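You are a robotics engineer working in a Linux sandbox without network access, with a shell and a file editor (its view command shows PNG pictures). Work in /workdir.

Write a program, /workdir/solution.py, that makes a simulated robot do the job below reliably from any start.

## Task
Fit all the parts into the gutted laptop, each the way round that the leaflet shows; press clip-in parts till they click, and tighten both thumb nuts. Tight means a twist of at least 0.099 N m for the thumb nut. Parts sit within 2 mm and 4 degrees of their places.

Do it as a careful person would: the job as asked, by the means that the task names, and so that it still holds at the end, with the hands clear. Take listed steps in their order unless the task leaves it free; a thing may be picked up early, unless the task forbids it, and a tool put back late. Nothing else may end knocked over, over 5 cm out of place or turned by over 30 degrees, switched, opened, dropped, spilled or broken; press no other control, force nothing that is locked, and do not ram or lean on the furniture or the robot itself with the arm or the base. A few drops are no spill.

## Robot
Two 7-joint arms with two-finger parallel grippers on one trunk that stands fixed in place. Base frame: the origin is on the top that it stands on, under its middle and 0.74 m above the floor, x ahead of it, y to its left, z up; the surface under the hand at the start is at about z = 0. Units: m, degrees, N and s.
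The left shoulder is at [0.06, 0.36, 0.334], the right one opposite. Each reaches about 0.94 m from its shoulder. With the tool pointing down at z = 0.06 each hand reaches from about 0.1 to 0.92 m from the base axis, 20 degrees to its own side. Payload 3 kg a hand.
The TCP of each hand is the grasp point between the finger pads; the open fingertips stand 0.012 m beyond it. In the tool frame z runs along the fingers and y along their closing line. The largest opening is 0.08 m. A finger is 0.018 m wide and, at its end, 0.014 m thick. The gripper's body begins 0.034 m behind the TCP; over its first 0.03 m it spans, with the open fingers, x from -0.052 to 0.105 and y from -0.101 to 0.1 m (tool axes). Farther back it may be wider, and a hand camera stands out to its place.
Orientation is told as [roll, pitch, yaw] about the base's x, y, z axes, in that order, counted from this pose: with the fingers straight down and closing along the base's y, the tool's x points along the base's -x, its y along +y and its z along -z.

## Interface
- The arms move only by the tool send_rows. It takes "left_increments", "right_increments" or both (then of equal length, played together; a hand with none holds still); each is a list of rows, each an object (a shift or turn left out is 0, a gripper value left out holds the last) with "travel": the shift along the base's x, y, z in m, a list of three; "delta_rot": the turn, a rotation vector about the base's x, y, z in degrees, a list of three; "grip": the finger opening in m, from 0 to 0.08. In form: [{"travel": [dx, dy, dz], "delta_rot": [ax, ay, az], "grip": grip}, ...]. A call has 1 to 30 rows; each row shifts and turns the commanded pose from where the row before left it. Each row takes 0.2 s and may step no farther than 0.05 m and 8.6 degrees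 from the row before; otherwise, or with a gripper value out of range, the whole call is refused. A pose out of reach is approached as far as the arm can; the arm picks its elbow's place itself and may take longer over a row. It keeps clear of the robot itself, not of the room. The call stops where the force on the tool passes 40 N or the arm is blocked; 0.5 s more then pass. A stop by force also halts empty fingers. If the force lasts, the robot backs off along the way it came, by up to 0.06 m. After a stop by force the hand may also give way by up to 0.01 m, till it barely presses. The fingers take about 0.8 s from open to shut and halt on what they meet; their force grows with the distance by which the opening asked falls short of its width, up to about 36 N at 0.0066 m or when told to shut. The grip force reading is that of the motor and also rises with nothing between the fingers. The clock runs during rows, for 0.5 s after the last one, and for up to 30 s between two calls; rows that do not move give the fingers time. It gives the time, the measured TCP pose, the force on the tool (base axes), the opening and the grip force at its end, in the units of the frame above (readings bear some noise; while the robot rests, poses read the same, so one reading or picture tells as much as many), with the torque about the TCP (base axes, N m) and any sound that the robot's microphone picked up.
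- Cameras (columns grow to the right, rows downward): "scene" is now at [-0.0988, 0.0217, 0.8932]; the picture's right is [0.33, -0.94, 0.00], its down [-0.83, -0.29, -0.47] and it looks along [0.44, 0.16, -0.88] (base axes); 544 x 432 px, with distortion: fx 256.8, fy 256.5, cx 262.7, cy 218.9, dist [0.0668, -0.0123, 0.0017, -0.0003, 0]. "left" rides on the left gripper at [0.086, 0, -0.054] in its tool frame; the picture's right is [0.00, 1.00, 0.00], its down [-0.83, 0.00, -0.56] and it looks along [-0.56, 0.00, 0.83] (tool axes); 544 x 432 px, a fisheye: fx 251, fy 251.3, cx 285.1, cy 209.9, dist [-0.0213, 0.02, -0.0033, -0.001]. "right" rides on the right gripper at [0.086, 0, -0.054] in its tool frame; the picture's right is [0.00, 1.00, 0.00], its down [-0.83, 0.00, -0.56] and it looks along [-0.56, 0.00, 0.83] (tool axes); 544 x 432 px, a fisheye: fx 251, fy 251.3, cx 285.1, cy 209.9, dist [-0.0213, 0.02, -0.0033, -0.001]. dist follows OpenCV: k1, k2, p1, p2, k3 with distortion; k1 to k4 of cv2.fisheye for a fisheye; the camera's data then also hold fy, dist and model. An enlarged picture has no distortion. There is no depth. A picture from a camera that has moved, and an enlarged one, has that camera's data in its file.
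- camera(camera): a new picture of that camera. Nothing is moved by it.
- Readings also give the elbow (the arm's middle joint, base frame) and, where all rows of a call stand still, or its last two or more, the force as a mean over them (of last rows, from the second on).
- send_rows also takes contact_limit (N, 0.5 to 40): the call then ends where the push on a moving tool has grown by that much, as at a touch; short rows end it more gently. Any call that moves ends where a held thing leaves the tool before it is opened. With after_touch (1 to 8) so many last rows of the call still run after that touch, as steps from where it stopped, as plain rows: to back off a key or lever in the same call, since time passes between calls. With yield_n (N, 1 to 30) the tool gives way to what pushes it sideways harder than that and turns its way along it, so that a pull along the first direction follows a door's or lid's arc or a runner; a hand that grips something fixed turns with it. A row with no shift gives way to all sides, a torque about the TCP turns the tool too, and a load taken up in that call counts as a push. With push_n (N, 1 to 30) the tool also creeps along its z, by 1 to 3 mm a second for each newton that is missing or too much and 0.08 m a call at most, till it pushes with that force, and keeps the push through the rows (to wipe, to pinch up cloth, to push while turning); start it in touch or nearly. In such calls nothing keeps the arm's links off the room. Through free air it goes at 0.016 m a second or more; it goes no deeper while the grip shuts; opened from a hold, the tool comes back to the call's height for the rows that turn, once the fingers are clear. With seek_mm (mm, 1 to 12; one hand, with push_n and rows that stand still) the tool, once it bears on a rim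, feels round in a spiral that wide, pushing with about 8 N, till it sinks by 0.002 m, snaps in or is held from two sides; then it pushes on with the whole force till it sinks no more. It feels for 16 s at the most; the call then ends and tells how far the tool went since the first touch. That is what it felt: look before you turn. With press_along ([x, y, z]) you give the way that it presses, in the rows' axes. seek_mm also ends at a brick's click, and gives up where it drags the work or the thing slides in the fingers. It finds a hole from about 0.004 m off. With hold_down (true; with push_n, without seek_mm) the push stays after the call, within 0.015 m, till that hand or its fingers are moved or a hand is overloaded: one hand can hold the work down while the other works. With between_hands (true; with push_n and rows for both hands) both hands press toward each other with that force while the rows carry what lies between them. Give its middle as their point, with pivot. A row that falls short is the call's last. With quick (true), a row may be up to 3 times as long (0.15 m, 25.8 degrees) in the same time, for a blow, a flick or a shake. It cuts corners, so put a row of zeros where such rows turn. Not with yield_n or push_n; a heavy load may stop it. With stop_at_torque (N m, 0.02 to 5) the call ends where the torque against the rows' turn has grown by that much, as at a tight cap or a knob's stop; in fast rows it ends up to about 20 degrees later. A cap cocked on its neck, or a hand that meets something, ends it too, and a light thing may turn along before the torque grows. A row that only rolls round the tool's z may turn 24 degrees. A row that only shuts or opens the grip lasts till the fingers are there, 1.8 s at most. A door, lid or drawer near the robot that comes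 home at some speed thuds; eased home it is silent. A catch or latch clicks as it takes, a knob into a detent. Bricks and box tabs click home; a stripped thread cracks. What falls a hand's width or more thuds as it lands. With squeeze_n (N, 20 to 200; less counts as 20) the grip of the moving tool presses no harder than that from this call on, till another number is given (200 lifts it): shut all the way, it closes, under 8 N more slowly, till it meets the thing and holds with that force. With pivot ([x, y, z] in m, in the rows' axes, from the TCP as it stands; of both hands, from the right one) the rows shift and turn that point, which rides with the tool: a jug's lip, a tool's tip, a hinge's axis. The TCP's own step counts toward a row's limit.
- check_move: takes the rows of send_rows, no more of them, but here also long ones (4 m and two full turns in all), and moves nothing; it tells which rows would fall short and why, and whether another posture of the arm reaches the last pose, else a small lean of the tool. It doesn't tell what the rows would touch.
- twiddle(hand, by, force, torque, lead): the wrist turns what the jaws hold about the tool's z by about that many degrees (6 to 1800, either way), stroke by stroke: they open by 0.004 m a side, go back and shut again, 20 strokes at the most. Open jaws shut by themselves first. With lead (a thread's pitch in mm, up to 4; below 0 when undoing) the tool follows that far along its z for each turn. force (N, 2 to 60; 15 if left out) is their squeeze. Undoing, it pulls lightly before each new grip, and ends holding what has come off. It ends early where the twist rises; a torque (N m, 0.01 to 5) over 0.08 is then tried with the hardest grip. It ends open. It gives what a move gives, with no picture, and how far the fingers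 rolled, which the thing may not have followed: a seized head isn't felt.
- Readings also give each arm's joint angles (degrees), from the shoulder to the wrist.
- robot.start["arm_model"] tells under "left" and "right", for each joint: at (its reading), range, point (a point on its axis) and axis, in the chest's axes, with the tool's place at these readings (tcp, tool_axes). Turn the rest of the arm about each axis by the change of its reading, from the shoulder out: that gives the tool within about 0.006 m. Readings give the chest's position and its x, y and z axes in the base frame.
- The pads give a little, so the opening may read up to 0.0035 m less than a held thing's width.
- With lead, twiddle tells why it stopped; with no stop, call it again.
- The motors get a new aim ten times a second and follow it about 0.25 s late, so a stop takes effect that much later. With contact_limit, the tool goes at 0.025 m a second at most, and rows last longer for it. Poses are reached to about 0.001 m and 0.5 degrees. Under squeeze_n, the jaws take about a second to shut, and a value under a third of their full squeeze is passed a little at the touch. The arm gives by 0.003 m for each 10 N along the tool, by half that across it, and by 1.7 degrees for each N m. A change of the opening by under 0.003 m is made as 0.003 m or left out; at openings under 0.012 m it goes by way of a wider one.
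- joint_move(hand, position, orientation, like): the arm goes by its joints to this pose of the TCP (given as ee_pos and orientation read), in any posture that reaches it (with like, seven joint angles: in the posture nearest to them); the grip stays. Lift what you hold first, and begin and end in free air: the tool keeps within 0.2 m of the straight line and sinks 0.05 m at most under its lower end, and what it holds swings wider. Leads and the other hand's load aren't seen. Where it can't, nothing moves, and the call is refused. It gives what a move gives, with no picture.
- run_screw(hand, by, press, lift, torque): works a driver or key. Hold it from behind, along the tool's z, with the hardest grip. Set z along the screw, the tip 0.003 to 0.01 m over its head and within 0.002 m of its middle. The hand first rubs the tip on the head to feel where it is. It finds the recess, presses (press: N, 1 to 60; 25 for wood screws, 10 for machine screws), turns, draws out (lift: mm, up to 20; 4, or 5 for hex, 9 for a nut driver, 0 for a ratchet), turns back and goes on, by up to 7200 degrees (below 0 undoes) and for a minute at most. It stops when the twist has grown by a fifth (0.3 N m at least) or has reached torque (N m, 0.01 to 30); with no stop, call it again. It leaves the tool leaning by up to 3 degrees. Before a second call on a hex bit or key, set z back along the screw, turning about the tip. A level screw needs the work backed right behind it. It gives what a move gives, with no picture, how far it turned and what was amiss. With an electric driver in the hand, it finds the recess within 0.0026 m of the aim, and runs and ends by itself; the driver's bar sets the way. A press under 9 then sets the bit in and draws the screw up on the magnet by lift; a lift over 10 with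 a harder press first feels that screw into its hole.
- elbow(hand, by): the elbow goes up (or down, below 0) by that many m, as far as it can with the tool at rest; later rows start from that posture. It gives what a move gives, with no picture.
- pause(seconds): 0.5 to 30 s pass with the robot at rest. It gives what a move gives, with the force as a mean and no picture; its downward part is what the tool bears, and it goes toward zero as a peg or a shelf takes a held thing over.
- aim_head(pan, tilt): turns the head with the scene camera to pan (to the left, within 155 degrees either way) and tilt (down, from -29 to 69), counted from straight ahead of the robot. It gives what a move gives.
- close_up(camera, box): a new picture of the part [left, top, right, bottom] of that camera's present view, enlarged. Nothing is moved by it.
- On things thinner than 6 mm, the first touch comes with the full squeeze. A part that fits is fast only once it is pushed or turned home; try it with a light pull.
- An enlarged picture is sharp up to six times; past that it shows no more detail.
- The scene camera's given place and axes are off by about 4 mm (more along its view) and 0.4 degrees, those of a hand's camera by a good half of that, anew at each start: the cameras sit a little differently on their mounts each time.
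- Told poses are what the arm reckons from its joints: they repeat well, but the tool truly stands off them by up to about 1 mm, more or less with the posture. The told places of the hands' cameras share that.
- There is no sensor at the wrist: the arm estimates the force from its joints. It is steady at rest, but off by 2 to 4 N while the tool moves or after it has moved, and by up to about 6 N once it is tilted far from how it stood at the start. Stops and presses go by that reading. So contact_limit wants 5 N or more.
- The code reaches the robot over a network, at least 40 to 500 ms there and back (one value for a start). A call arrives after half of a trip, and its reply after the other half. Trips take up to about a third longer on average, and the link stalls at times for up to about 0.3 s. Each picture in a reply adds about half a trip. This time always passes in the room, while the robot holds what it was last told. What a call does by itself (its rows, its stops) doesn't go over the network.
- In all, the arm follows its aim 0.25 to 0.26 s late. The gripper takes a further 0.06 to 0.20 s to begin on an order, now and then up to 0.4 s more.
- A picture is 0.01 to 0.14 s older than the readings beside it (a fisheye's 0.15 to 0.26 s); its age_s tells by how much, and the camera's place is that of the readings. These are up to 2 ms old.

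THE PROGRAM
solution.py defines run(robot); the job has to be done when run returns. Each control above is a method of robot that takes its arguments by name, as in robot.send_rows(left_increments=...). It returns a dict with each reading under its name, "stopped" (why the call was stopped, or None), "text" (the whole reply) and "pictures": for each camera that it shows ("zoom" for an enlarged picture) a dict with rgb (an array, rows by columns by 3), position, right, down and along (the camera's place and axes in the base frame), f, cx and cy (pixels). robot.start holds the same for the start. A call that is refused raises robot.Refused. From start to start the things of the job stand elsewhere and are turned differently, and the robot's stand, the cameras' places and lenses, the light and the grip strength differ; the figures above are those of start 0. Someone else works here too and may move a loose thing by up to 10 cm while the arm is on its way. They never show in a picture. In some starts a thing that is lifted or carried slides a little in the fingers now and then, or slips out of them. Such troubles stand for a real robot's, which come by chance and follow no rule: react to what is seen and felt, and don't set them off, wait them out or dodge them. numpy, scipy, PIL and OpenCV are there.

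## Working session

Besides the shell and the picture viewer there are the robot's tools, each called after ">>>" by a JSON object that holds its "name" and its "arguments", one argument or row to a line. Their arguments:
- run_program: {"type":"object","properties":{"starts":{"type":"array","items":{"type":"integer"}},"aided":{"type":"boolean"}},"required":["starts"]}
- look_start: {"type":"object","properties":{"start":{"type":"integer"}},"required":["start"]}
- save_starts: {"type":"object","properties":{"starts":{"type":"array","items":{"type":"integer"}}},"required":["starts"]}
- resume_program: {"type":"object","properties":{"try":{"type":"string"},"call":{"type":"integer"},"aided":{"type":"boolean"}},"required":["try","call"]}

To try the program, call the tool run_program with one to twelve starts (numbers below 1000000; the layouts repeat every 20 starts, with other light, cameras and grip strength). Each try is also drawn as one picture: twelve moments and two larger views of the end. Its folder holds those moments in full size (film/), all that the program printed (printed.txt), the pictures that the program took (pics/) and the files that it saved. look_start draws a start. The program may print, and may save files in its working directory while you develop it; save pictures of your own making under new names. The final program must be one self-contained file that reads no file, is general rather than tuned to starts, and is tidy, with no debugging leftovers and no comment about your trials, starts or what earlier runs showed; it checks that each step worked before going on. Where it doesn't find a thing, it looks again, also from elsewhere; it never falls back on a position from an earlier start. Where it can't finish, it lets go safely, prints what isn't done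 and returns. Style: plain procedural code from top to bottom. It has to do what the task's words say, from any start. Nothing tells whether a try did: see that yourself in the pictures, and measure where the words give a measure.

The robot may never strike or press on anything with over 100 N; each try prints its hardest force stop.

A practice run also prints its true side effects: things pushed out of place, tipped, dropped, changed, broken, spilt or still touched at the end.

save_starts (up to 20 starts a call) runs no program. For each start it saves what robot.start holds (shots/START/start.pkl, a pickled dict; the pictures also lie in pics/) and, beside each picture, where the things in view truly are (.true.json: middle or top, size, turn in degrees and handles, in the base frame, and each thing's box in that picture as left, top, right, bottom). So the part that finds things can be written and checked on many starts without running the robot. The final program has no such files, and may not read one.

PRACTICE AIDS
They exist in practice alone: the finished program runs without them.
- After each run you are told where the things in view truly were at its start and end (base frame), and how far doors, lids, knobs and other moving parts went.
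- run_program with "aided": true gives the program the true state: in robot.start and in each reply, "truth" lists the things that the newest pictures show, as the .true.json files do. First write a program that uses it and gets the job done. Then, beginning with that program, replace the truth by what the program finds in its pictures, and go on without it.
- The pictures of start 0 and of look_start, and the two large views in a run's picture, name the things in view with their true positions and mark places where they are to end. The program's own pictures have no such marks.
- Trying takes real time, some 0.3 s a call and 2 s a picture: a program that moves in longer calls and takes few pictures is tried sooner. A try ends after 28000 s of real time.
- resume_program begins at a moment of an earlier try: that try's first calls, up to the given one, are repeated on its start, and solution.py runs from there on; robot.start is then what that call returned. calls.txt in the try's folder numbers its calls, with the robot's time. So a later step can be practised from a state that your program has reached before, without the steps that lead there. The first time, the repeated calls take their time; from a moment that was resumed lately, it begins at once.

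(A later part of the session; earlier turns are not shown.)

```bash
cd /workdir; cat src/40_pictures.py src/50_finding.py
```

```text
# ---------------------------------------------------------------- pictures

CAMERA = frame((0.086, 0, -0.054), np.array([(0, 1, 0), (-0.8276, 0, -0.5613), (-0.5613, 0, 0.8276)]).T)


def project(view, points):
    seen = carry(inv(view["pose"]), points)
    return view["f"] * seen[..., :2] / np.maximum(seen[..., 2:], 0.01) + view["centre"]


def sample(image, pixels, how=cv2.INTER_LINEAR, outside=0):
    pixels = np.asarray(pixels, np.float32).reshape(len(pixels), -1, 2)
    return cv2.remap(image, pixels[..., 0], pixels[..., 1], how, borderValue=outside)


def as_view(picture):
    axes = Rotation.from_matrix(np.array([picture["right"], picture["down"], picture["along"]]).T).as_matrix()
    return {"pose": frame(picture["position"], axes), "f": picture["f"], "rgb": picture["rgb"].astype(np.float32),
            "centre": np.array([picture["cx"], picture["cy"]])}


def is_teal(rgb):
    red, green, blue = np.moveaxis(rgb, -1, 0)
    return (green > 1.15 * red + 2) & (blue > 1.1 * red) & (np.abs(green - blue) < 0.25 * green)


def picture_of(robot, hand, point, reach):
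    """An enlarged view of what lies within reach of a point, with the hand's own parts marked as hidden."""
    arm, camera = arms[hand], tool_pose(hand) @ CAMERA
    lens, ray = arm["lens"], carry(inv(camera @ arm["mount"]), point)
    middle = lens["f"] * np.arctan2(norm(ray[:2]), ray[2]) * ray[:2] / (norm(ray[:2]) + 1e-9) + (lens["cx"], lens["cy"])
    half = np.clip(lens["f"] * np.arctan(reach / norm(ray)), 45, 150)
    middle = np.clip(middle, half, np.array(lens["rgb"].shape[1::-1]) - half)
    box = [int(edge) for edge in (*(middle - half), *(middle + half))]
    view = as_view(robot.close_up(camera=hand, box=box)["pictures"]["zoom"])
    view.update(told=view["pose"], pose=view["pose"] @ arm["mount"], hand=hand, point=np.array(point), maps={},
                rgb=cv2.GaussianBlur(view["rgb"], (0, 0), 0.8))
    view["hidden"] = np.zeros(view["rgb"].shape[:2], np.uint8)
    gap = now[hand + "_finger_gap"] / 2
    finger = [(x, gap + y, z) for x in (-0.011, 0.011) for y, z in ((-MM, TIP), (0.015, TIP), (-MM, -0.04), (0.036, -0.04))]
    body = list(itertools.product((-0.05, 0.035), (-0.11, 0.11), (-0.031, -0.06)))
    for corners in (np.array(finger), np.array(finger) * (1, -1, 1), np.array(body)):
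        hide(view, carry(tool_pose(hand), corners))
    return view


def hide(view, corners, margin=1):
    outline = cv2.convexHull(np.clip(project(view, corners), -9999, 9999).astype(np.int32))
    cv2.fillConvexPoly(view["hidden"], outline, 1)
    cv2.polylines(view["hidden"], [outline], True, 1, 2 * margin)


def measure_room(robot):
    """Find the table's edges, and with them the walls, by the head's camera."""
    x, y = np.meshgrid(np.arange(-0.4, 1.1, 0.004), np.arange(-1.4, 1.6, 0.004))
    table = np.zeros(x.shape, np.uint8)
    for pan, tilt in ((50, 58), (-45, 62), (0, 62)):
        now.update(robot.aim_head(pan=pan, tilt=tilt))
        picture = robot.camera(camera="scene")["pictures"]["scene"]
        view = as_view(picture)
        lens = np.array([[view["f"], 0, picture["cx"]], [0, picture["fy"], picture["cy"]], [0, 0, 1]])
        straight = cv2.undistort(cv2.blur(view["rgb"], (2, 2)), lens, np.array(picture["dist"]))
        table |= sample(np.uint8(is_teal(straight)), project(view, np.dstack([x, y, 0 * x])), cv2.INTER_NEAREST)
    table = cv2.morphologyEx(table, cv2.MORPH_OPEN, np.ones((9, 9), np.uint8))
    across, along = x[0, table.sum(0) > 60], y[table.sum(1) > 25, 0]
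    if len(across) < 50 or len(along) < 50:
        raise Trouble("the table is not in sight")
    room.update(front=across.min(), back=across.max(), right=along.min(), left=along.max())


def in_sight(hand, pose, point):
    ray = np.linspace(carry(pose, CAMERA[:3, 3]), point, 12)[:-1]
    feet = np.vstack([balls(h, posture(h))[:3] for h in HANDS])
    return between(np.c_[ray, 0 * ray[:, 0]], feet) > 0 and ("leaflet" not in room or room_gap(ray).min() > 0)


def overlook(robot, hand, point, height, turned=0):
    """Bring the camera over a point, with the tool at this height and the wrist turned about so much from plain."""
    plain, options = bearing_of(hand, point) + turned, []
    for slant, aside in itertools.product((10, 22, 34, 44), range(-180, 180, 30)):
        ahead = (height - CAMERA[2, 3]) * np.tan(slant * DEGREE) - CAMERA[0, 3]
        place = carry(flat(point[0], point[1], height, plain + aside), (-ahead, 0, 0))
        options.append((5 * slant + abs(aside), upright(*place, plain + aside)))
    return go(robot, hand, [pose for _, pose in sorted(options, key=lambda o: o[0]) if in_sight(hand, pose, point)])


def nearest_hands(point):
    return sorted(HANDS, key=lambda hand: norm(arms[hand]["points"][0, :2] - point[:2]))


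def balance(hand):
    """Scale the camera's colours so that the table has its own."""
    table = [view["rgb"][is_teal(view["rgb"])] for view in room["views"] if view["hand"] == hand]
    if not sum(len(pixels) for pixels in table):
        raise Trouble(f"the {hand} camera does not see the table")
    arms[hand]["gain"] = np.float32(TABLE / np.median(np.vstack(table), axis=0))


def survey(robot, turned=0):
    """Take pictures of the whole table from above."""
    room["views"] = []
    across = np.linspace(room["left"] - 0.17, room["right"] + 0.17, 6)
    spots = [np.array((x, y, 0.0)) for y in across for x in (room["back"] - 0.19, room["front"] + 0.2)]
    feet = np.array([arms[hand]["points"][0, :2] for hand in HANDS])
    for hand in HANDS:
        for spot in spots:
            if nearest_hands(spot)[0] == hand:
                spot[0] += 0.14 * (norm(feet - spot[:2], axis=1).min() < 0.15)
                try:
                    overlook(robot, hand, spot, OVER_ALL, turned)
                    room["views"].append(picture_of(robot, hand, spot, 0.27))
                except Trouble as trouble:
                    print("Part of the table is not seen:", trouble)
        balance(hand)


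# ---------------------------------------------------------------- finding a thing in a picture

def radius(model):
    return max(norm(shape["rim"], axis=1).max() for shape in model)


def paint(model, to_pixels, size):
    """The model's colour and height in each pixel, drawn slice by slice from the bottom up."""
    colour, height, slices = np.full((*size, 3), TABLE, np.uint8), np.full(size, -1.0, np.float32), []
    for k, shape in enumerate(model):
        levels = np.linspace(shape["low"], shape["high"], int(np.ceil((shape["high"] - shape["low"]) / (0.4 * MM))) + 1)
        rims = to_pixels(np.concatenate(np.broadcast_arrays(shape["rim"], levels[:, None, None]), axis=2)[..., :3])
        rims = np.clip(rims * 16, -2 ** 20, 2 ** 20).astype(np.int32)
        if rims.max((0, 1)).min() > 0 and (rims.min((0, 1)) < (16 * size[1], 16 * size[0])).all():
            side = [0.55 * c for c in shape["colour"]]
            slices += [(z, k, rim, shape["colour"] if z == levels[-1] else side) for z, rim in zip(levels, rims)]
    for z, _, rim, tone in sorted(slices, key=lambda s: s[:2]):
        cv2.fillPoly(colour, [rim], tone, cv2.LINE_8, 4)
        cv2.fillPoly(height, [rim], float(z), cv2.LINE_8, 4)
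    return colour, height


def tint_and_light(rgb):
    """The tint as a complex number, which white glare leaves as it is, and the brightness."""
    red, green, blue = np.moveaxis(rgb, -1, 0)
    return red - 0.94 * green + 1j * (blue - 1.01 * green), rgb.mean(-1)


def likeness(view, colour):
    """How much each pixel looks like the colour, in shade or under glare, from 0 to 1."""
    if colour not in view["maps"]:
        tint, light = tint_and_light(view["rgb"][::2, ::2] * arms[view["hand"]]["gain"])
        own_tint, own_light = tint_and_light(np.float32(colour))
        if abs(own_tint) > 20:
            like = np.exp(-0.5 * (np.angle(tint / own_tint) / 0.26) ** 2) * np.clip(2.4 * np.abs(tint / own_tint) - 0.5, 0, 1)
        else:
            lighter = np.log((light + 30) / (own_light + 30))
            lighter = np.clip(lighter, -0.1 if colour == DARK else -9, 0 if colour in (STEEL, WHITE) else 9)
            like = np.exp(-0.5 * ((np.abs(tint) / (8 + 0.06 * light)) ** 4 + (lighter / 0.28) ** 2))
        view["maps"][colour] = np.float32(like)
    return view["maps"][colour]


def stencils(model, pixel):
    """For each colour of the model, and for the ground about it, where it lies when seen from above."""
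    half = int(radius(model) / pixel) + 5
    fine = 3 * (2 * half + 1)
    colour, height = paint(model, lambda p: 3 * p[..., :2] / pixel + (fine - 1) / 2, (fine, fine))
    masks = {tone: (colour == tone).all(2) & (height >= 0) for tone in {s["colour"] for s in model} - {HOLE}}
    if TABLE not in masks:
        away = cv2.distanceTransform(np.uint8(height < 0), cv2.DIST_L2, 3)
        masks["ground"] = (away > 3) & (away < 12)
    masks = {tone: cv2.resize(np.float32(mask), None, fx=1 / 3, fy=1 / 3, interpolation=cv2.INTER_AREA) ** 2
             for tone, mask in masks.items()}
    return {tone: mask for tone, mask in masks.items() if mask.sum() > 1}, np.median(height[height >= 0])


def search(kind, view, near, reach, turns=180, fineness=14):
    """The poses within reach of one, at its level, where the picture's colours suit the thing: (score, pose)."""
    model = MODELS[kind]
    pixel = np.clip(radius(model) / fineness, 0.5 * MM, 60 * MM / fineness)
    masks, top = stencils(model, pixel)
    half = len(next(iter(masks.values()))) // 2
    steps = np.arange(-int(reach / pixel) - half - 1, int(reach / pixel) + half + 2) * pixel
    x, y = np.meshgrid(steps + near[0, 3], steps + near[1, 3])
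    pixels = project(view, np.dstack([x, y, 0 * x + near[2, 3] + top]))
    open_view = sample(1 - view["hidden"], pixels, cv2.INTER_NEAREST)
    blur, maps = 0.25 * pixel * view["f"] / norm(view["pose"][:3, 3] - near[:3, 3]), {}
    for tone in masks:
        image = likeness(view, tone) if tone != "ground" else np.maximum.reduce(
            [likeness(view, TABLE), likeness(view, PINK), likeness(view, DARK) * (near[2, 3] > 8 * MM),
             0.25 - 0.25 * likeness(view, model[0]["colour"])])
        maps[tone] = np.where(open_view, sample(cv2.GaussianBlur(image, (0, 0), blur), pixels / 2), np.float32(0.2))
    turns = min(turns, ALIKE_AFTER.get(kind, 360) / 2) * (ALIKE_AFTER.get(kind, 360) > 90)
    yaws = heading(near) + np.linspace(-turns, turns, 2 * int(turns * DEGREE * radius(model) / pixel / 2.2) + 1)
    weights = {tone: 2 if tone == "ground" else min(1, mask.sum() / 20) for tone, mask in masks.items()}
    scores = []
    for yaw in yaws:
        spin, total = cv2.getRotationMatrix2D((half, half), -yaw, 1), 0
        for tone, mask in masks.items():
            share = cv2.matchTemplate(maps[tone], cv2.warpAffine(mask, spin, mask.shape) / mask.sum(), cv2.TM_CCORR)
            total = total + weights[tone] * np.log(np.maximum(share, 0) + 0.02)
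        scores.append(np.exp(total / sum(weights.values())))
    best, which = np.max(scores, axis=0), np.argmax(scores, axis=0)
    rows, cols = np.nonzero((best >= cv2.dilate(best, np.ones((half, half), np.uint8))) & (best > 0.25))
    found = [(best[r, c], flat(x[0, c + half], y[r + half, 0], near[2, 3], yaws[which[r, c]])) for r, c in zip(rows, cols)]
    return sorted(found, key=lambda f: -f[0])


def edge_points(model):
    """Points on the upper and lower rims, the way each rim runs there, and whether it is a lower one."""
    found, spacing = [], np.clip(radius(model) / 60, 0.6 * MM, 1.2 * MM)
    for shape in model:
        if shape["sharp"]:
            side = np.roll(shape["rim"], -1, 0) - shape["rim"]
            length = norm(side, axis=1)
            ends = np.cumsum(length)
            count = max(12, int(ends[-1] / spacing))
            along = (np.arange(count) + 0.5) * ends[-1] / count
            k = np.searchsorted(ends, along)
            way = side[k] / length[k, None]
            xy = shape["rim"][k] + side[k] - way * (ends[k] - along)[:, None]
            for lower, z in enumerate([shape["high"]] + [shape["low"]] * int(shape["high"] - shape["low"] > 0.7 * MM)):
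                found.append(np.c_[xy, np.full(count, z), way, np.zeros(count), np.full(count, lower)])
    return np.vstack(found)


def visible_edges(model, edges, pose, view):
    """The edge points that the view should show, the picture's normal at each, and the step in colour across it."""
    colour, height = paint(model, lambda p: project(view, carry(pose, p)), view["hidden"].shape)
    points, way, lower = edges[:, :3], edges[:, 3:6], edges[:, 6] > 0
    pixels = project(view, carry(pose, points))
    run = project(view, carry(pose, points + 0.1 * MM * way)) - pixels
    normal = run[:, ::-1] * (1, -1) / (norm(run, axis=1)[:, None] + 1e-9)
    eye = carry(inv(pose), view["pose"][:3, 3]) - points
    sides = pixels[:, None] + normal[:, None] * np.array([[-2.0], [2.0]])
    step = np.diff(sample(colour, sides, cv2.INTER_NEAREST).astype(float), axis=1)[:, 0]
    seen = (pixels > 5).all(1) & (pixels < np.array(height.shape[::-1]) - 6).all(1) & (np.abs(step).sum(1) > 8)
    seen &= ~lower | (way[:, 1] * eye[:, 0] - way[:, 0] * eye[:, 1] > 0.05 * eye[:, 2])
    seen &= carry(inv(view["pose"]) @ pose, points)[:, 2] > 0.03
    seen &= sample(height, sides, cv2.INTER_NEAREST).min(1) < points[:, 2] + 0.25 * MM
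    seen &= sample(view["hidden"], pixels, cv2.INTER_NEAREST)[:, 0] == 0
    return points[seen], normal[seen], step[seen], view["f"] / norm(eye[seen], axis=1)


def find_edges(view, pixels, normal, step, reach):
    """Where along its normal each edge lies in the picture, and how clear it is."""
    reach = np.maximum(reach, 2.0)[:, None]
    span = int(reach.max()) + 3
    offsets = np.arange(-span, span + 1.0)
    line = pixels[:, None] + normal[:, None] * offsets[:, None]
    slope = np.gradient(sum(sample(view["rgb"], line + k * normal[:, None, ::-1] * (1, -1)) for k in (-2, 0, 2)) / 3, axis=1)
    size = norm(slope, axis=2)
    agree = np.einsum("nsc,nc->ns", slope, step / norm(step, axis=1)[:, None]) / (size + 1e-6)
    peak = (size >= np.roll(size, 1, 1)) & (size > np.roll(size, -1, 1)) & (np.abs(offsets) <= reach)
    score = peak * size / (size + 6) * (1.5 + agree) * np.exp(-0.7 * (offsets / reach) ** 2)
    each, best = np.arange(len(pixels)), np.clip(score.argmax(1), 1, 2 * span - 1)
    a, b, c = (size[each, best + k] for k in (-1, 0, 1))
    shift = offsets[best] + np.clip(0.5 * (a - c) / np.minimum(a - 2 * b + c, -1e-6), -0.5, 0.5)
    clear = (score[each, best] > 0) * b ** 2 / (b ** 2 + 16) * np.where(agree[each, best] > 0, 1, 0.3)
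    return pixels + normal * shift[:, None], clear


def fit(model, guess, spread, view, reach):
    """Move the model from a guess until its edges lie on the picture's: (pose, covariance, share of edges found)."""
    edges, pose, firmness = edge_points(model), guess, inv(spread)
    for turn_number in range(9):
        if turn_number % 3 == 0:
            points, normal, step, scale = visible_edges(model, edges, pose, view)
            if len(points) < 15:
                return guess, spread, 0.0
        span = np.maximum(max(0.4 * MM, reach * 0.68 ** turn_number), 2 / scale)
        target, clear = find_edges(view, project(view, carry(pose, points)), normal, step, span * scale)
        trust = clear * min(1, 25 / len(points)) / ((0.1 * MM) ** 2 + (0.4 / scale) ** 2)
        for _ in range(3):
            in_camera = inv(view["pose"]) @ pose
            seen = carry(in_camera, points)
            miss = ((project(view, carry(pose, points)) - target) * normal).sum(1) / scale
            pull = np.c_[normal, -(normal * seen[:, :2]).sum(1) / seen[:, 2]] @ in_camera[:3, :3]
            slope = np.c_[pull, np.cross(points, pull)] * (view["f"] / seen[:, 2] / scale)[:, None]
            weight = trust / (1 + (miss / (0.45 * span)) ** 2) ** 2
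            total = slope.T @ (slope * weight[:, None]) + firmness
            pose = pose @ nudge(-np.linalg.solve(total, slope.T @ (weight * miss) + firmness @ difference(inv(guess) @ pose)))
    contrast = np.minimum(norm(step, axis=1), 60)
    return pose, inv(total), np.average(clear * (np.abs(miss) < np.maximum(0.25 * MM, 1 / scale)), weights=contrast)
```

```bash
cd /workdir; cat src/60_locating.py src/70_handling.py src/90_run.py
```

```text
# ---------------------------------------------------------------- where the things are

laptop = {}     # its pose, its model with all that is fitted so far, and those parts' poses in it
DRIFT = doubt(0.25, 0.2, 0.05, 0.08)        # what a move of the arm adds to the doubt about a thing's pose


def moved(model, pose, sharp=True):
    return [dict(shape, rim=shape["rim"] @ pose[:2, :2].T + pose[:2, 3], low=shape["low"] + pose[2, 3],
                 high=shape["high"] + pose[2, 3], sharp=shape["sharp"] and sharp) for shape in model]


def corners(model):
    return np.vstack([np.c_[shape["rim"], np.full(len(shape["rim"]), shape[level])]
                      for shape in model for level in ("low", "high")])


def levelled(pose, level):
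    return flat(pose[0, 3], pose[1, 3], level, heading(pose))


def tilt(pose):
    return np.degrees(np.arccos(min(1, abs(pose[2, 2]))))


def within(kind, pose, point, margin=0.0):
    rim = MODELS[kind][0]["rim"]
    return (np.abs(carry(inv(pose), point)[..., :2]) < rim.max(0) + margin).all(-1)


def could_lie(kind, pose):
    """Whether a loose part can be here: on the table, and not in the place of a fitted twin."""
    twins = [laptop["pose"] @ place for name, place in laptop.get("fitted", []) if name == kind]
    return pose[0, 3] > room["front"] - 0.02 and room_gap(pose[None, :3, 3])[0] > 0 \
        and all(apart(pose, twin) > 0.015 for twin in twins)


def sightings(kind, views, near, reach):
    """Where the views show a loose thing of this kind, the surest first: (score, pose)."""
    model, level = MODELS[kind], TRAY if kind in CARDS else 5 * MM if kind == "main board" else 0
    found = []
    for view in views:
        centre = view["point"] if near is None else near[:3, 3]
        start = flat(*centre[:2], level if near is None else max(centre[2], 0), -90)
        found += [(score, pose, view) for score, pose in search(kind, view, start, reach, 40 if kind == "laptop" else 180)
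                  if could_lie(kind, pose)]
    checked = []
    for score, pose, view in sorted(found, key=lambda f: -f[0])[:12]:
        spread = doubt(4, 5, 4 if kind == "main board" else 0.5, 6)
        pose, _, share = fit(model, pose, spread, view, max(3 * MM, radius(model) / 20))
        checked.append((score * share, pose))
    distinct = []
    for score, pose in sorted(checked, key=lambda f: -f[0]):
        if score > 0.15 and all(apart(pose, better) > 0.015 for _, better in distinct):
            distinct.append((score, pose))
    return distinct


def take_stock(robot, kinds, turned=0):
    """Survey the table and note where the things of these kinds seem to be."""
    survey(robot, turned)
    if "leaflet" not in room:
        found = [f for view in room["views"] for f in search("leaflet", view, flat(*view["point"], -90), 0.25, 20)]
        if not found:
            raise Trouble("the leaflet is not in sight")
        room["leaflet"] = max(found, key=lambda f: f[0])[1]
    room["seen"] = {}
    for kind in sorted(kinds, key=lambda k: -radius(MODELS[k])):
        larger = [(name, found[0][1]) for name, found in room["seen"].items() if found and name != "laptop"]
        found = [(score * (0.4 if any(within(*thing, pose[:3, 3]) for thing in larger) else 1), pose)
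                 for score, pose in sightings(kind, room["views"], None, 0.25)]
        room["seen"][kind] = sorted(found, key=lambda f: -f[0])[:4]


def settle(kind, pose, view, reach=2.5 * MM):
    """Fit a loose thing closely; where it lies flat on the table or the tray, use that knowledge."""
    pose, spread, share = fit(MODELS[kind], pose, doubt(3, 4, 3, 4), view, reach)
    for level in arms[view["hand"]]["level"] + np.array([0, TRAY]):
        if abs(pose[2, 3] - level) < 1.5 * MM + 2.5 * np.sqrt(spread[2, 2]) and tilt(pose) < 1.5 + 100 * np.sqrt(spread[3, 3]):
            eye = view["pose"][:3, 3]
            pose[:3, 3] += (pose[:3, 3] - eye) * (level - pose[2, 3]) / (pose[2, 3] - eye[2])
            return fit(MODELS[kind], levelled(pose, level), doubt(1.5, 0.35, 0.15, 2), view, 1.2 * MM)
    return pose, spread, share


def look_over(robot, point, height, reach, turned=0):
    """A view of a point from above, by the nearer hand that can get there."""
    for hand in sorted(HANDS, key=lambda h: strain(h, point)):
        try:
            overlook(robot, hand, point, height, turned)
            return picture_of(robot, hand, point, reach)
        except Trouble:
            continue
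    raise Trouble("no hand can look there")


def strain(hand, point):
    return abs(norm(arms[hand]["points"][0, :2] - point[:2]) - 0.46) + 0.08 * arms[hand]["parked"]


def locate(robot, kind):
    """Find a loose part from close by: where it was last seen, and failing that anywhere on the table."""
    for turned in (None, 90, -90):
        if turned is not None:
            print(f"Looking all over the table for the {kind}.")
            take_stock(robot, room["seen"], turned)
        places = room["seen"][kind]
        while places:
            near = places.pop(0)[1]
            for aside in (0, 100):
                view = look_over(robot, near[:3, 3], 0.2, 0.16, aside)
                found = sightings(kind, [view], near, 0.13)
                good = [pose for score, pose in found if score > max(0.28, 0.7 * found[0][0])]
                if good:
                    pose = min(good, key=lambda p: apart(p, near))
                    places[:] = [(s, p) for s, p in places if apart(p, pose) > 0.015]
                    return settle(kind, pose, view)[0], view
    raise Trouble(f"the {kind} is nowhere to be seen")


def find_laptop(robot):
    """Find the laptop anew, by its rim and by whatever is fitted in it."""
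    for turned in (0, 90, -90):
        view = look_over(robot, laptop["pose"][:3, 3], OVER_ALL, 0.3, turned)
        for pose in [laptop["pose"]] + [p for _, p in search("laptop", view, levelled(laptop["pose"], 0), 0.13, 40)[:3]]:
            pose = fit(laptop["model"], pose, doubt(8, 3, 0.3, 3), view, 9 * MM)[0]
            pose, _, share = fit(laptop["model"], pose, doubt(3, 2, 0.3, 1), view, 2.5 * MM)
            if share > 0.45:
                laptop["pose"] = pose
                return
    raise Trouble("the laptop is not to be found")


def calibrate(robot, hand):
    """Feel the laptop's floor, view it from several sides, and work out how the camera truly sits on the hand."""
    spots = carry(laptop["pose"], np.array([(85, -70, 0), (85, 35, 0), (-15, 35, 0), (-44, -70, 0)]) * MM)
    spot = min(spots, key=lambda point: strain(hand, point))
    plain = bearing_of(hand, spot)
    above = go(robot, hand, [upright(*spot[:2], CRUISE, plain + aside) for aside in (0, 45, -45, 90, -90)])
    grip(robot, hand, 0)
    floor = raised(above, 10 * MM + TIP - CRUISE)
    glide(robot, hand, raised(floor, 6 * MM))
    level = lower(robot, hand, raised(floor, -4 * MM), steer=False) - 4 * MM
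    if abs(level) > 3 * MM:
        raise Trouble(f"the {hand} hand does not feel the laptop's floor")
    glide(robot, hand, above)
    grip(robot, hand, 0.08)
    views = []
    for aside, height, ahead in ((0, 0.25, 0.05), (0, 0.075, 0), (-80, 0.09, -0.02), (-160, 0.12, -0.04),
                                 (80, 0.09, -0.02), (150, 0.12, -0.04), (30, 0.15, 0.06), (-40, 0.12, -0.05)):
        pose = upright(*carry(flat(*spot[:2], height, plain + aside), (-ahead, 0, 0)), plain + aside)
        if reachable(hand, pose):
            go(robot, hand, [pose])
            views.append(picture_of(robot, hand, spot, 0.16))
    place, mount = levelled(laptop["pose"], level), np.eye(4)
    for spread, reach in ((doubt(6, 4, 0.4, 1), 9 * MM), (doubt(2, 2, 0.4, 0.5), 2.5 * MM), (doubt(2, 2, 0.4, 0.5), MM)):
        seen = []
        for view in views:
            view["pose"] = view["told"] @ mount
            pose, unsure, share = fit(laptop["model"], place, spread, view, reach)
            if share > 0.3:
                seen.append((view["told"], inv(view["pose"]) @ pose, inv(np.linalg.cholesky(unsure + DRIFT))))

        def misses(x):
            truly = place @ flat(x[6], x[7], 0, x[8] / DEGREE)
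            return np.concatenate([x[:6] / (5 * MM, 5 * MM, 5 * MM, 0.006, 0.006, 0.006)] + [
                scale @ difference(inv(told @ nudge(x[:6]) @ relative) @ truly) for told, relative, scale in seen])

        if len(seen) < 3:
            raise Trouble(f"the {hand} camera cannot make out the laptop")
        x = least_squares(misses, np.zeros(9), loss="soft_l1", x_scale=MM).x
        place, mount = place @ flat(x[6], x[7], 0, x[8] / DEGREE), nudge(x[:6])
    arms[hand]["mount"], arms[hand]["level"], laptop["pose"] = mount, level, place


# ---------------------------------------------------------------- taking and setting down a part

def grips(kind):
    """Each way to hold a part, with its cost: the tool's pose on the part, the width, how early to let go."""
    for rank, (x, y, line, width, tip, early) in enumerate(GRIPS[kind]):
        for flip, lean in itertools.product((0, 180), (0, 15, -15, 28, -28)):
            if lean == 0 or kind not in CARDS:
                edge = np.array([0.009 * np.sign(lean) * 0.6, 0, TIP])
                lowest = TIP * np.cos(lean * DEGREE) + 0.009 * abs(np.sin(lean * DEGREE))
                tool = upright(0, 0, tip * MM + lowest, flip + 90 * (line == "x"), lean)
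                tool[:2, 3] = np.array([x, y]) * MM - (tool[:3, :3] @ edge)[:2]
                yield {"cost": 2 * rank + abs(lean) / 6, "tool": tool, "width": width * MM, "early": early * MM}


def variants(kind, pose):
    return [pose @ flat(0, 0, 0, spin) for spin in range(0, 360, ALIKE_AFTER.get(kind, 360))]


def crowding(view, kind, part, hold):
    """How much of the ground where the fingers would come down is taken by other things, from 0 to 1."""
    if kind == "main board" or kind == "port board" or part[2, 3] > 5 * MM:
        return 0.0
    under = [(x, side * (hold["width"] / 2 + y), 0) for x in (-0.008, 0, 0.008) for y in (0.009, 0.014, 0.02) for side in (1, -1)]
    pixels = project(view, carry(part @ hold["tool"], under) * (1, 1, 0))
    return 1 - np.minimum(1, 2 * sample(likeness(view, TABLE), pixels / 2, outside=0.5)).mean()


def effort(hand, pose):
    """How awkward it is to work at a pose; infinite where the hand cannot."""
    joints = next(postures(hand, pose), None)
    if joints is None or not reachable(hand, at_height(pose, CRUISE)):
        return np.inf
    return abs(joints[4]) / 50 + max(0, 50 - joints[3]) / 10 + max(0, joints[3] - 160) / 8


def plans(kind, part, seat, view):
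    """The ways to take the part and set it in its seat with one grip, the best first: (cost, hand, part, grip)."""
    found = []
    for hand, hold in itertools.product(HANDS, grips(kind)):
        if found and hold["cost"] > min(f[0] for f in found):
            continue
        cost = hold["cost"] + effort(hand, seat @ hold["tool"]) + 0.5 * arms[hand]["parked"]
        for pose in variants(kind, part) if np.isfinite(cost) else []:
            spin = abs((heading(pose) - heading(seat) + 180) % 360 - 180)
            total = cost + effort(hand, pose @ hold["tool"]) + spin / 200 + 12 * crowding(view, kind, pose, hold)
            if np.isfinite(total):
                found.append((total, hand, pose, hold))
    return sorted(found, key=lambda f: f[0])


def view_of(robot, hand, kind, pose):
    return picture_of(robot, hand, carry(pose, corners(MODELS[kind]).mean(0)), 1.15 * radius(MODELS[kind]) + 0.012)


def pick(robot, hand, kind, part, hold):
    """Look at the part from above and from the grip's own side, close on it, and lift it."""
    model, opening = MODELS[kind], hold["width"] + (0.008 if kind == "main board" else 0.012)
    hover = at_height(part @ hold["tool"], CRUISE + 0.01)
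    go(robot, hand, [at_height(hover @ frame((-ahead, 0, 0)), hover[2, 3]) for ahead in (0.06, 0.03, 0)])
    grip(robot, hand, opening + 0.02)
    part, spread, share = settle(kind, part, view_of(robot, hand, kind, part))
    if share < 0.35:
        raise Trouble(f"the {kind} is not where it was")
    travel(robot, hand, [at_height(part @ hold["tool"], CRUISE)])
    glide(robot, hand, raised(part @ hold["tool"], 0.026), pace=0.015)
    lower(robot, hand, raised(part @ hold["tool"], 0.016), 10 * MM)
    part, spread, share = fit(model, part, spread + DRIFT, view_of(robot, hand, kind, part), 1.5 * MM)
    if share < 0.3:
        raise Trouble(f"the {kind} is not where it was")
    grip(robot, hand, opening)
    if lower(robot, hand, part @ hold["tool"], 4 * MM) > 0.8 * MM:
        raise Trouble(f"the fingers met something on their way to the {kind}")
    grip(robot, hand, hold["width"] + 1.5 * MM)
    grip(robot, hand, hold["width"] - 2 * MM)
    if not hold["width"] - 4.5 * MM < grip(robot, hand, 0) < hold["width"] + 1.5 * MM:
        raise Trouble(f"the fingers did not close on the {kind}")
    in_hand = inv(tool_pose(hand)) @ part
    rim = carry(in_hand, corners(model))
    rim = rim[np.argmax(rim @ np.array(list(itertools.product((-1, 1), repeat=3))).T, axis=0)]
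    arms[hand]["load"] = dict(hold, kind=kind, taken=in_hand, pose=in_hand, balls=np.c_[rim, np.full(8, 4 * MM)])
    glide(robot, hand, raised(tool_pose(hand), 0.012), pace=0.004)
    glide(robot, hand, at_height(tool_pose(hand), CRUISE), pace=0.015)
    check_load(robot, hand)


def play(in_hand, *sigmas):
    """The covariance of a held part's pose, from millimetres and degrees along the tool's axes at the fingertips."""
    back, arm = in_hand[:3, :3].T, np.cross(np.eye(3), in_hand[:3, 3] - (0, 0, TIP))
    change = np.block([[back, -back @ arm], [0 * back, back]]) * np.multiply(sigmas, [MM] * 3 + [DEGREE] * 3)
    return change @ change.T


def check_load(robot, hand):
    """See how the part sits in the fingers: as it was taken, shifted by their closing, or slid."""
    load, tool = arms[hand]["load"], tool_pose(hand)
    if now[hand + "_finger_gap"] < load["width"] - 5 * MM:
        raise Trouble(f"the {load['kind']} has slipped out")
    view, tried = view_of(robot, hand, load["kind"], tool @ load["taken"]), []
    for sigmas, reach in (((0.15, 0.3, 0.15, 0.5, 0.3, 0.4), 0.7), ((0.2, 0.8, 0.4, 3, 0.5, 1.5), 2), ((3, 0.8, 3, 3, 8, 1.5), 4)):
        pose, _, share = fit(MODELS[load["kind"]], tool @ load["taken"], play(load["taken"], *sigmas), view, reach * MM)
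        tried.append((share - 0.05 * len(tried), len(tried), inv(tool) @ pose))
    share, changed, load["pose"] = max(tried, key=lambda t: t[0])
    if share < 0.25:
        raise Trouble(f"the {load['kind']} has slid too far in the fingers")
    if changed:
        load["taken"] = load["pose"]


def check_laptop(robot, hand, point, spread, covered=()):
    """Measure the laptop's pose from where the hand is; give the covariance and the view."""
    camera = carry(tool_pose(hand), CAMERA[:3, 3])
    view = picture_of(robot, hand, point + 0.3 * (camera - point) * (1, 1, 0), 0.12)
    if arms[hand]["load"]:
        load = arms[hand]["load"]
        for shape in MODELS[load["kind"]][:3]:
            hide(view, carry(tool_pose(hand) @ load["pose"], corners([shape])), 5)
    pose, unsure, share = fit(laptop["model"] + list(covered), laptop["pose"], spread, view, 2 * np.sqrt(spread[0, 0]) + 0.6 * MM)
    if share < 0.35:
        raise Trouble("the laptop is not where it was")
    laptop["pose"] = pose
    return unsure, view


def set_in(robot, hand, seat):
    """Carry the held part over its seat, line it up by sight, and lower it in."""
    load = arms[hand]["load"]

    def aim(height):
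        tool = laptop["pose"] @ seat @ inv(load["pose"])
        askew = np.degrees(np.arcsin(tool[2, 1])) * (load["kind"] in CARDS)
        return raised(tool @ frame((0, 0, TIP), turn(x=askew)) @ frame((0, 0, -TIP)), height)

    go(robot, hand, [at_height(aim(0), CRUISE)])
    unsure = doubt(1.5, 0.6, 0.15, 0.3)
    for height in (0.022, 0.011, 0):
        check_load(robot, hand)
        unsure = check_laptop(robot, hand, (laptop["pose"] @ seat)[:3, 3], unsure)[0] + DRIFT
        if height:
            glide(robot, hand, aim(height + 8 * MM), pace=0.01) if height > 0.02 else None
            lower(robot, hand, aim(height), 4 * MM)
    lower(robot, hand, aim(4 * MM), 1.5 * MM)
    return lower(robot, hand, aim(load["early"]), 1.5 * MM, steer=False) + load["early"]


def let_go(robot, hand, room_to_open=1.5 * MM):
    grip(robot, hand, max(0.015, arms[hand]["load"]["width"] + 2 * room_to_open))
    arms[hand]["load"] = None
    glide(robot, hand, raised(tool_pose(hand), 0.018), pace=0.006)


def press(robot, hand, kind, seat):
    """Press the part with the shut fingertips; give how far over its seat it stays."""
    x, y, top = np.array(PRESS[kind]) * MM
    spot, tool = carry(laptop["pose"] @ seat, (x, y, top)), tool_pose(hand)
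    down = frame(spot - tool[:3, :3] @ (0, 0, TIP), tool[:3, :3])
    glide(robot, hand, raised(down, 0.016))
    grip(robot, hand, 0)
    lower(robot, hand, raised(down, 6 * MM), 6 * MM)
    rest, since = force(hand), len(sounds)
    lower(robot, hand, raised(down, -2 * MM), steer=False)
    gap = push(robot, hand, rest, 31, since) - down[2, 3]
    glide(robot, hand, raised(down, 0.03), pace=0.01)
    return gap


def inspect(robot, hand, kind, seat):
    """Where the part lies in the laptop, seen from over it, and how clearly."""
    point = (laptop["pose"] @ seat)[:3, 3]
    overlook(robot, hand, point, 0.1, heading(tool_pose(hand)) - bearing_of(hand, point))
    grip(robot, hand, 0.06)
    check_laptop(robot, hand, point, doubt(1.2, 0.6, 0.15, 0.3), moved(MODELS[kind], seat, False))
    view = view_of(robot, hand, kind, laptop["pose"] @ seat)
    pose, _, share = fit(MODELS[kind], laptop["pose"] @ seat, doubt(1.5, 0.7, 1, 2), view, 2 * MM)
    return inv(laptop["pose"]) @ pose, share


# ---------------------------------------------------------------- the job

def get_ready(robot):
    now.update(robot.start)
    learn_arms(robot.start)
    measure_room(robot)
    for hand in HANDS:
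        tool = tool_pose(hand)
        glide(robot, hand, frame((-0.02 * (tool[0, 3] > 0.4), 0, max(0, OVER_ALL - tool[2, 3]))) @ tool)
    take_stock(robot, ["laptop", *GRIPS])
    laptop.update(pose=room["seen"].pop("laptop")[0][1], model=list(MODELS["laptop"]), fitted=[])
    for hand in HANDS[::-1]:
        calibrate(robot, hand)


def run(robot):
    get_ready(robot)
```

```bash
cd /workdir; cat dev/wrap.py; echo ------; cat dev/off.py; echo -----; cat sm.sh lg.sh; echo ----; cat solution.py; ls; ls runs 2>/dev/null | tail -20
```

```text
import sys,time,pickle,traceback
sys.path.insert(0,'/workdir/dev')
import numpy as np, cv2
import main as m
np.set_printoptions(suppress=True,linewidth=200)
LOG=open('log.txt','w',buffering=1); T0=time.time(); N=dict(pic=0,call=0)
def log(*a): print('%4d %5.0f'%(N['call'],time.time()-T0),*a,file=LOG)
def ps(p):
    e=m.Rotation.from_matrix(p[:3,:3]).as_euler('xyz',degrees=True); return '(%.2f %.2f %.2f | %.2f %.2f %.2f)'%(*(p[:3,3]*1e3),*e)
class Proxy:
    def __init__(s,r): s._r=r; s.start=r.start; s.Refused=r.Refused
    def __getattr__(s,name):
        f=getattr(s._r,name)
        def call(**k):
            N['call']+=1
            try: r=f(**k)
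            except s.Refused as e: log(name,'REFUSED',e,k); raise
            if name in('camera','close_up','aim_head','check_move'): return r
            h=k.get('hand') or ('left' if 'left_increments' in k else 'right')
            opt={a:b for a,b in k.items() if 'increments' not in a and a not in('hand','position','orientation','like')}
            dq=np.abs(np.array(k['like'])-r[h+'_joint angles']).max().round() if 'like' in k else ''
            extra=[l for l in r['text'].split('\n') if not l.startswith(('left_','right_','time_s','chest','head pan','stopped in')) and 'joints allow' not in l]
            rows=k.get(h+'_increments')
            if rows: dq=np.round(np.sum([x.get('travel',[0,0,0]) for x in rows],0)*1e3,1).tolist(),np.round(np.sum([x.get('delta_rot',[0,0,0]) for x in rows],0),1).tolist()
            log(name[:4],h[0],opt or '',dq,'t',r['time_s'],'(%.1f %.1f %.1f)'%tuple(np.array(r[h+'_ee_pos'])*1e3),r[h+'_orientation'],'F',r[h+'_contact_force'],'gap',r[h+'_finger_gap'],'gf',r[h+'_gripper_force'],'STOP %s'%r['stopped'] if r['stopped'] else '',' / '.join(extra)[:400])
            return r
        return call
def pack(v):
    d={k:x for k,x in v.items() if k not in('rgb','hidden','maps')}
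    d['jpg']=cv2.imencode('.jpg',np.clip(v['rgb'][...,::-1]*0.85,0,255).astype(np.uint8),[1,96,cv2.IMWRITE_JPEG_SAMPLING_FACTOR,cv2.IMWRITE_JPEG_SAMPLING_FACTOR_444])[1]; d['hid']=cv2.imencode('.png',v['hidden'])[1]; return d
_pic=m.picture_of
def pic(robot,hand,point,reach):
    v=_pic(robot,hand,point,reach); v['n']=N['pic']; N['pic']+=1; v['hand']=hand; v['tool']=m.tool_pose(hand)
    pickle.dump(pack(v),open('v_%03d.pkl'%v['n'],'wb')); log('picture',v['n'],hand,np.round(point,3),reach); return v
m.picture_of=pic
def save(tag):
    room={k:v for k,v in m.room.items() if k!='views'}
    pickle.dump((room,m.arms,{k:v for k,v in m.now.items() if k!='pictures'},m.laptop,N['call']),open('ck_%s.pkl'%tag,'wb')); log('CHECKPOINT',tag,'call',N['call'])
def load(path,robot):
    r,a,n,l,c=pickle.load(open(path,'rb')); m.room.update(r); m.arms.update(a); m.now.update(n); m.now.update(robot.start); m.laptop.update(l); N['call']=c; m.room['views']=[]
def trace(name,show):
    f=getattr(m,name)
    def g(*a,**k):
        t=time.time()
        try: r=f(*a,**k)
        except m.Trouble as e: log('<'+name,'TROUBLE',e); raise
        log('<'+name,'%.1fs'%(time.time()-t),show(a,r)); return r
    setattr(m,name,g)
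def sd(c): 
    s=np.sqrt(np.diag(c)); return '±(%.2f %.2f %.2f | %.2f %.2f %.2f)'%(*(s[:3]*1e3),*np.degrees(s[3:]))
_fit=m.fit
def fit(model,guess,spread,view,reach):
    r=_fit(model,guess,spread,view,reach)
    if sys._getframe(1).f_code.co_name not in('sightings','calibrate'):
        log('   fit',sys._getframe(1).f_code.co_name,'v',view.get('n'),ps(r[0]),'d',ps(m.inv(guess)@r[0]),sd(r[1]),'share %.2f'%r[2])
    return r
m.fit=fit
trace('locate',lambda a,r:(a[1],ps(r[0])))
trace('calibrate',lambda a,r:(a[1],ps(m.arms[a[1]]['mount']),ps(m.laptop['pose'])))
trace('plans',lambda a,r:[(round(c,1),h,round(m.heading(p)),ps(g['tool'])) for c,h,p,g in r[:2]])
trace('pick',lambda a,r:ps(m.arms[a[1]]['load']['pose']@a[4]['tool']))
trace('set_in',lambda a,r:r)
trace('press',lambda a,r:r)
trace('inspect',lambda a,r:(ps(m.inv(a[3])@r[0]),r[1]))

def steps(robot,a,b):
    for n,(kind,x,y,z) in list(enumerate(m.STEPS))[a:b]:
        seat=m.flat(x*m.MM,y*m.MM,z*m.MM)
        part,view=m.locate(robot,kind)
        _,hand,part,hold=m.plans(kind,part,m.laptop['pose']@seat,view)[0]
        m.pick(robot,hand,kind,part,hold); save('picked%d'%n)
        m.set_in(robot,hand,seat); save('in%d'%n)
        m.let_go(robot,hand)
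        if kind in m.PRESS: m.press(robot,hand,kind,seat)
        pose,share=m.inspect(robot,hand,kind,seat)
        m.laptop['model']+=m.moved(m.MODELS[kind],pose); m.laptop['fitted'].append((kind,pose)); save('done%d'%n)
------
import sys,glob,pickle,json,time; sys.path[:0]=['/workdir/dev','/workdir']
import main as m
from main import *
from mont import mont
np.set_printoptions(suppress=True,linewidth=200)
def unpack(d):
    d=dict(d); d['rgb']=cv2.imdecode(d.pop('jpg'),1)[...,::-1].astype(np.float32)/0.85; d['hidden']=cv2.imdecode(d.pop('hid'),0); return d
def rundir(run): return sorted(glob.glob(f'/workdir/runs/{run}'))[-1]
def views(run,ids=None):
    d=rundir(run); return [unpack(pickle.load(open(f,'rb'))) for f in (sorted(glob.glob(d+'/v_*.pkl')) if ids is None else [d+'/v_%03d.pkl'%i for i in ids])]
def bgr(v,mask=False):
    im=np.clip(v['rgb'][...,::-1],0,255).astype(np.uint8).copy()
    if mask: im[v['hidden']>0,2]=np.minimum(im[v['hidden']>0,2].astype(int)+50,255)
    return im
def ps(p):
    e=Rotation.from_matrix(p[:3,:3]).as_euler('xyz',degrees=True); return '(%.2f %.2f %.2f | %.2f %.2f %.2f)'%(*(p[:3,3]*1e3),*e)
NAMES={'gutted laptop':'laptop','laptop speaker':'speaker','slim hard disk':'hard disk','flat battery pack':'battery'}
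def truth(k):
    out=[]
    for f in glob.glob(f'/workdir/shots/{k}/pics/*.true.json'):
        for t in json.load(open(f))['things']:
            n=NAMES.get(t['name'],t['name']); p=flat(*t['centre'][:2],t['foot_top_z'][0],t['yaw'])
            if n=='heat sink': p=p@flat(.0505,-.008,0)
            if not any(a==n and apart(b,p)<0.003 for a,b in out): out.append((n,p))
    return out
def setup(run,ids=None):
    r,a,n=pickle.load(open(rundir(run)+'/state.pkl','rb')); room.clear(); room.update(r); arms.update(a); now.update(n)
    room['views']=V=views(run,ids)
    for v in V: v['maps']={}
    return V
def overlay(model,pose,v,col=(255,0,255),im=None):
    pts=visible_edges(model,edge_points(model),pose,v)[0]; im=bgr(v,1) if im is None else im
    for p in project(v,carry(pose,pts)): cv2.circle(im,tuple((p*16).astype(int)),8,col,-1,cv2.LINE_AA,4)
    return im
CARDS=('processor','solid state stick','wifi card','ram module','coin cell')
COUNT={'ram module':2,'speaker':2,'hinge cover':2,'thumb nut':2}
-----
# summary of a run: traces, sounds, stops
sh /workdir/lg.sh '/ <\|heard\|STOP\|REFUSED\|CHECKPOINT done/p' | grep -v "<plans\|<locate" 
d=${D:-$(ls -d /workdir/runs/* | tail -1)}; sed -n "$1" $d/log.txt | sed 's/np.float64//g; s/-0\.0\b/0/g; s/\b0\.0\b/0/g; s/(\[0, 0, 0\], \[0, 0, 0\])//; s/, \[0, 0, 0\])/)/; s/ t [0-9.]* / /; s/  */ /g' | cut -c1-${W:-230}
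----
import sys; sys.path.insert(0,'/workdir/dev')
from wrap import *
def run(robot):
    robot=Proxy(robot); load('/workdir/runs/029_start0/ck_picked8.pkl',robot)
    h='left'; base=m.arms[h]['points'][0]
    P=lambda r,b,z,yaw: m.upright(base[0]+r*np.cos(b*m.DEGREE),base[1]+r*np.sin(b*m.DEGREE),z,yaw)
    def home(yaw): m.travel(robot,h,[P(0.36,15,0.12,yaw)])
    for yaw in (195,150,94.75,60,15):
        p=m.upright(0.321,0.433,0.09,yaw); q=next(m.postures(h,p),None)
        if q is None: print(yaw,'none'); continue
        home(yaw-140)
        ok=m.swing(robot,h,p,q); print('direct',yaw,ok,q.round(),m.posture(h))
        if not ok:
            a=m.posture(h)
            for s in (0.25,0.5,0.75,1):
                t=a+s*(q-a); ok=m.swing(robot,h,m.chain(h,t)[2],t); print('  split',s,ok,t.round(),m.posture(h))
                if not ok: break
build.sh
dev
lg.sh
mont.py
pics
runs
shots
sm.sh
solution.py
src
start0
018_start13
018_start14
018_start15
018_start16
018_start17
018_start18
018_start19
019_start0
020_start0
021_start0
022_start0
023_start0
024_start0
025_start0
026_start0
027_start0
028_start0
029_start0
030_start0
031_start0
```

View /workdir/start0/pics/000_scene.png

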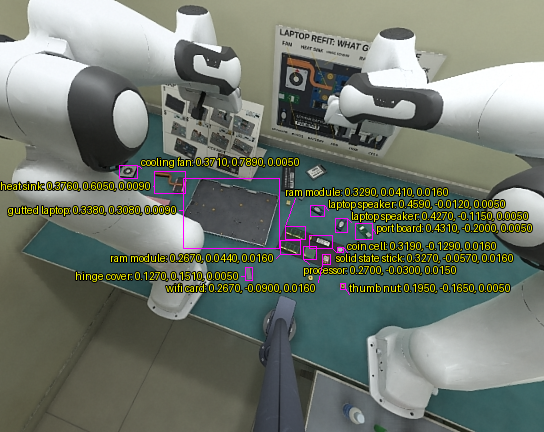

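```bash
cd /workdir; ls dev pics | head -150; cat runs/031_start0/printed.txt | head -30; tail -5 runs/029_start0/calls.txt
```

```text
dev:
__pycache__
bundle.py
cal_lap.py
cal_left.py
cal_left2.py
cal_parts.py
cal_parts2.py
cal_parts3.py
cal_pts.py
core.py
he12.pkl
kin.py
lap.pkl
lib.py
main.py
meas.py
off.py
p1.pkl
p2.pkl
p3.pkl
p4.pkl
seen0.pkl
seen1.pkl
seen10.pkl
seen11.pkl
seen12.pkl
seen13.pkl
seen14.pkl
seen15.pkl
seen16.pkl
seen17.pkl
seen18.pkl
seen19.pkl
seen2.pkl
seen3.pkl
seen4.pkl
seen5.pkl
seen6.pkl
seen7.pkl
seen8.pkl
seen9.pkl
t1.py
t2.py
t3.py
t4.py
t5.py
t_a.py
t_b.py
t_c.py
t_col.py
t_det.py
t_leaf.py
t_plan0.py
t_show.py
tri.py
wrap.py

pics:
a.png
b.png
m0.png
m12.png
m18.png
m6.png
direct 195 False [-58.  16.  52. 150. 146. -23.  39.] [-11.8  -4.6  -3.3 163.5  -0.6  21.   40.2]
  split 0.25 True [-23.   1.  11. 160.  36.  10.  40.] [ -8.7   0.7  -4.2 160.1  35.6  10.1  40.2]
  split 0.5 True [-35.   6.  24. 157.  73.  -1.  40.] [-31.7   5.9  21.  156.7  73.4  -0.7  38.9]
  split 0.75 True [-47.  11.  38. 154. 109. -12.  40.] [-47.5  11.1  39.  153.6 109.2 -12.3  39.6]
  split 1 True [-58.  16.  52. 150. 146. -23.  39.] [-57.7  16.3  50.9 150.  147.1 -23.2  37.9]
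Traceback (most recent call last):
  File "solution.py", line 11, in run
    home(yaw-140)
    ~~~~^^^^^^^^^
  File "solution.py", line 7, in home
    def home(yaw): m.travel(robot,h,[P(0.36,15,0.12,yaw)])
                   ~~~~~~~~^^^^^^^^^^^^^^^^^^^^^^^^^^^^^^^
  File "/workdir/dev/main.py", line 516, in travel
    raise Trouble(f"the {hand} hand has no clear way to its aim")
main.Trouble: the left hand has no clear way to its aim
660 1039.9 s send_rows
661 1041.7 s send_rows
662 1043.3 s send_rows
663 1043.6 s close_up
664 1047.0 s joint_move
```

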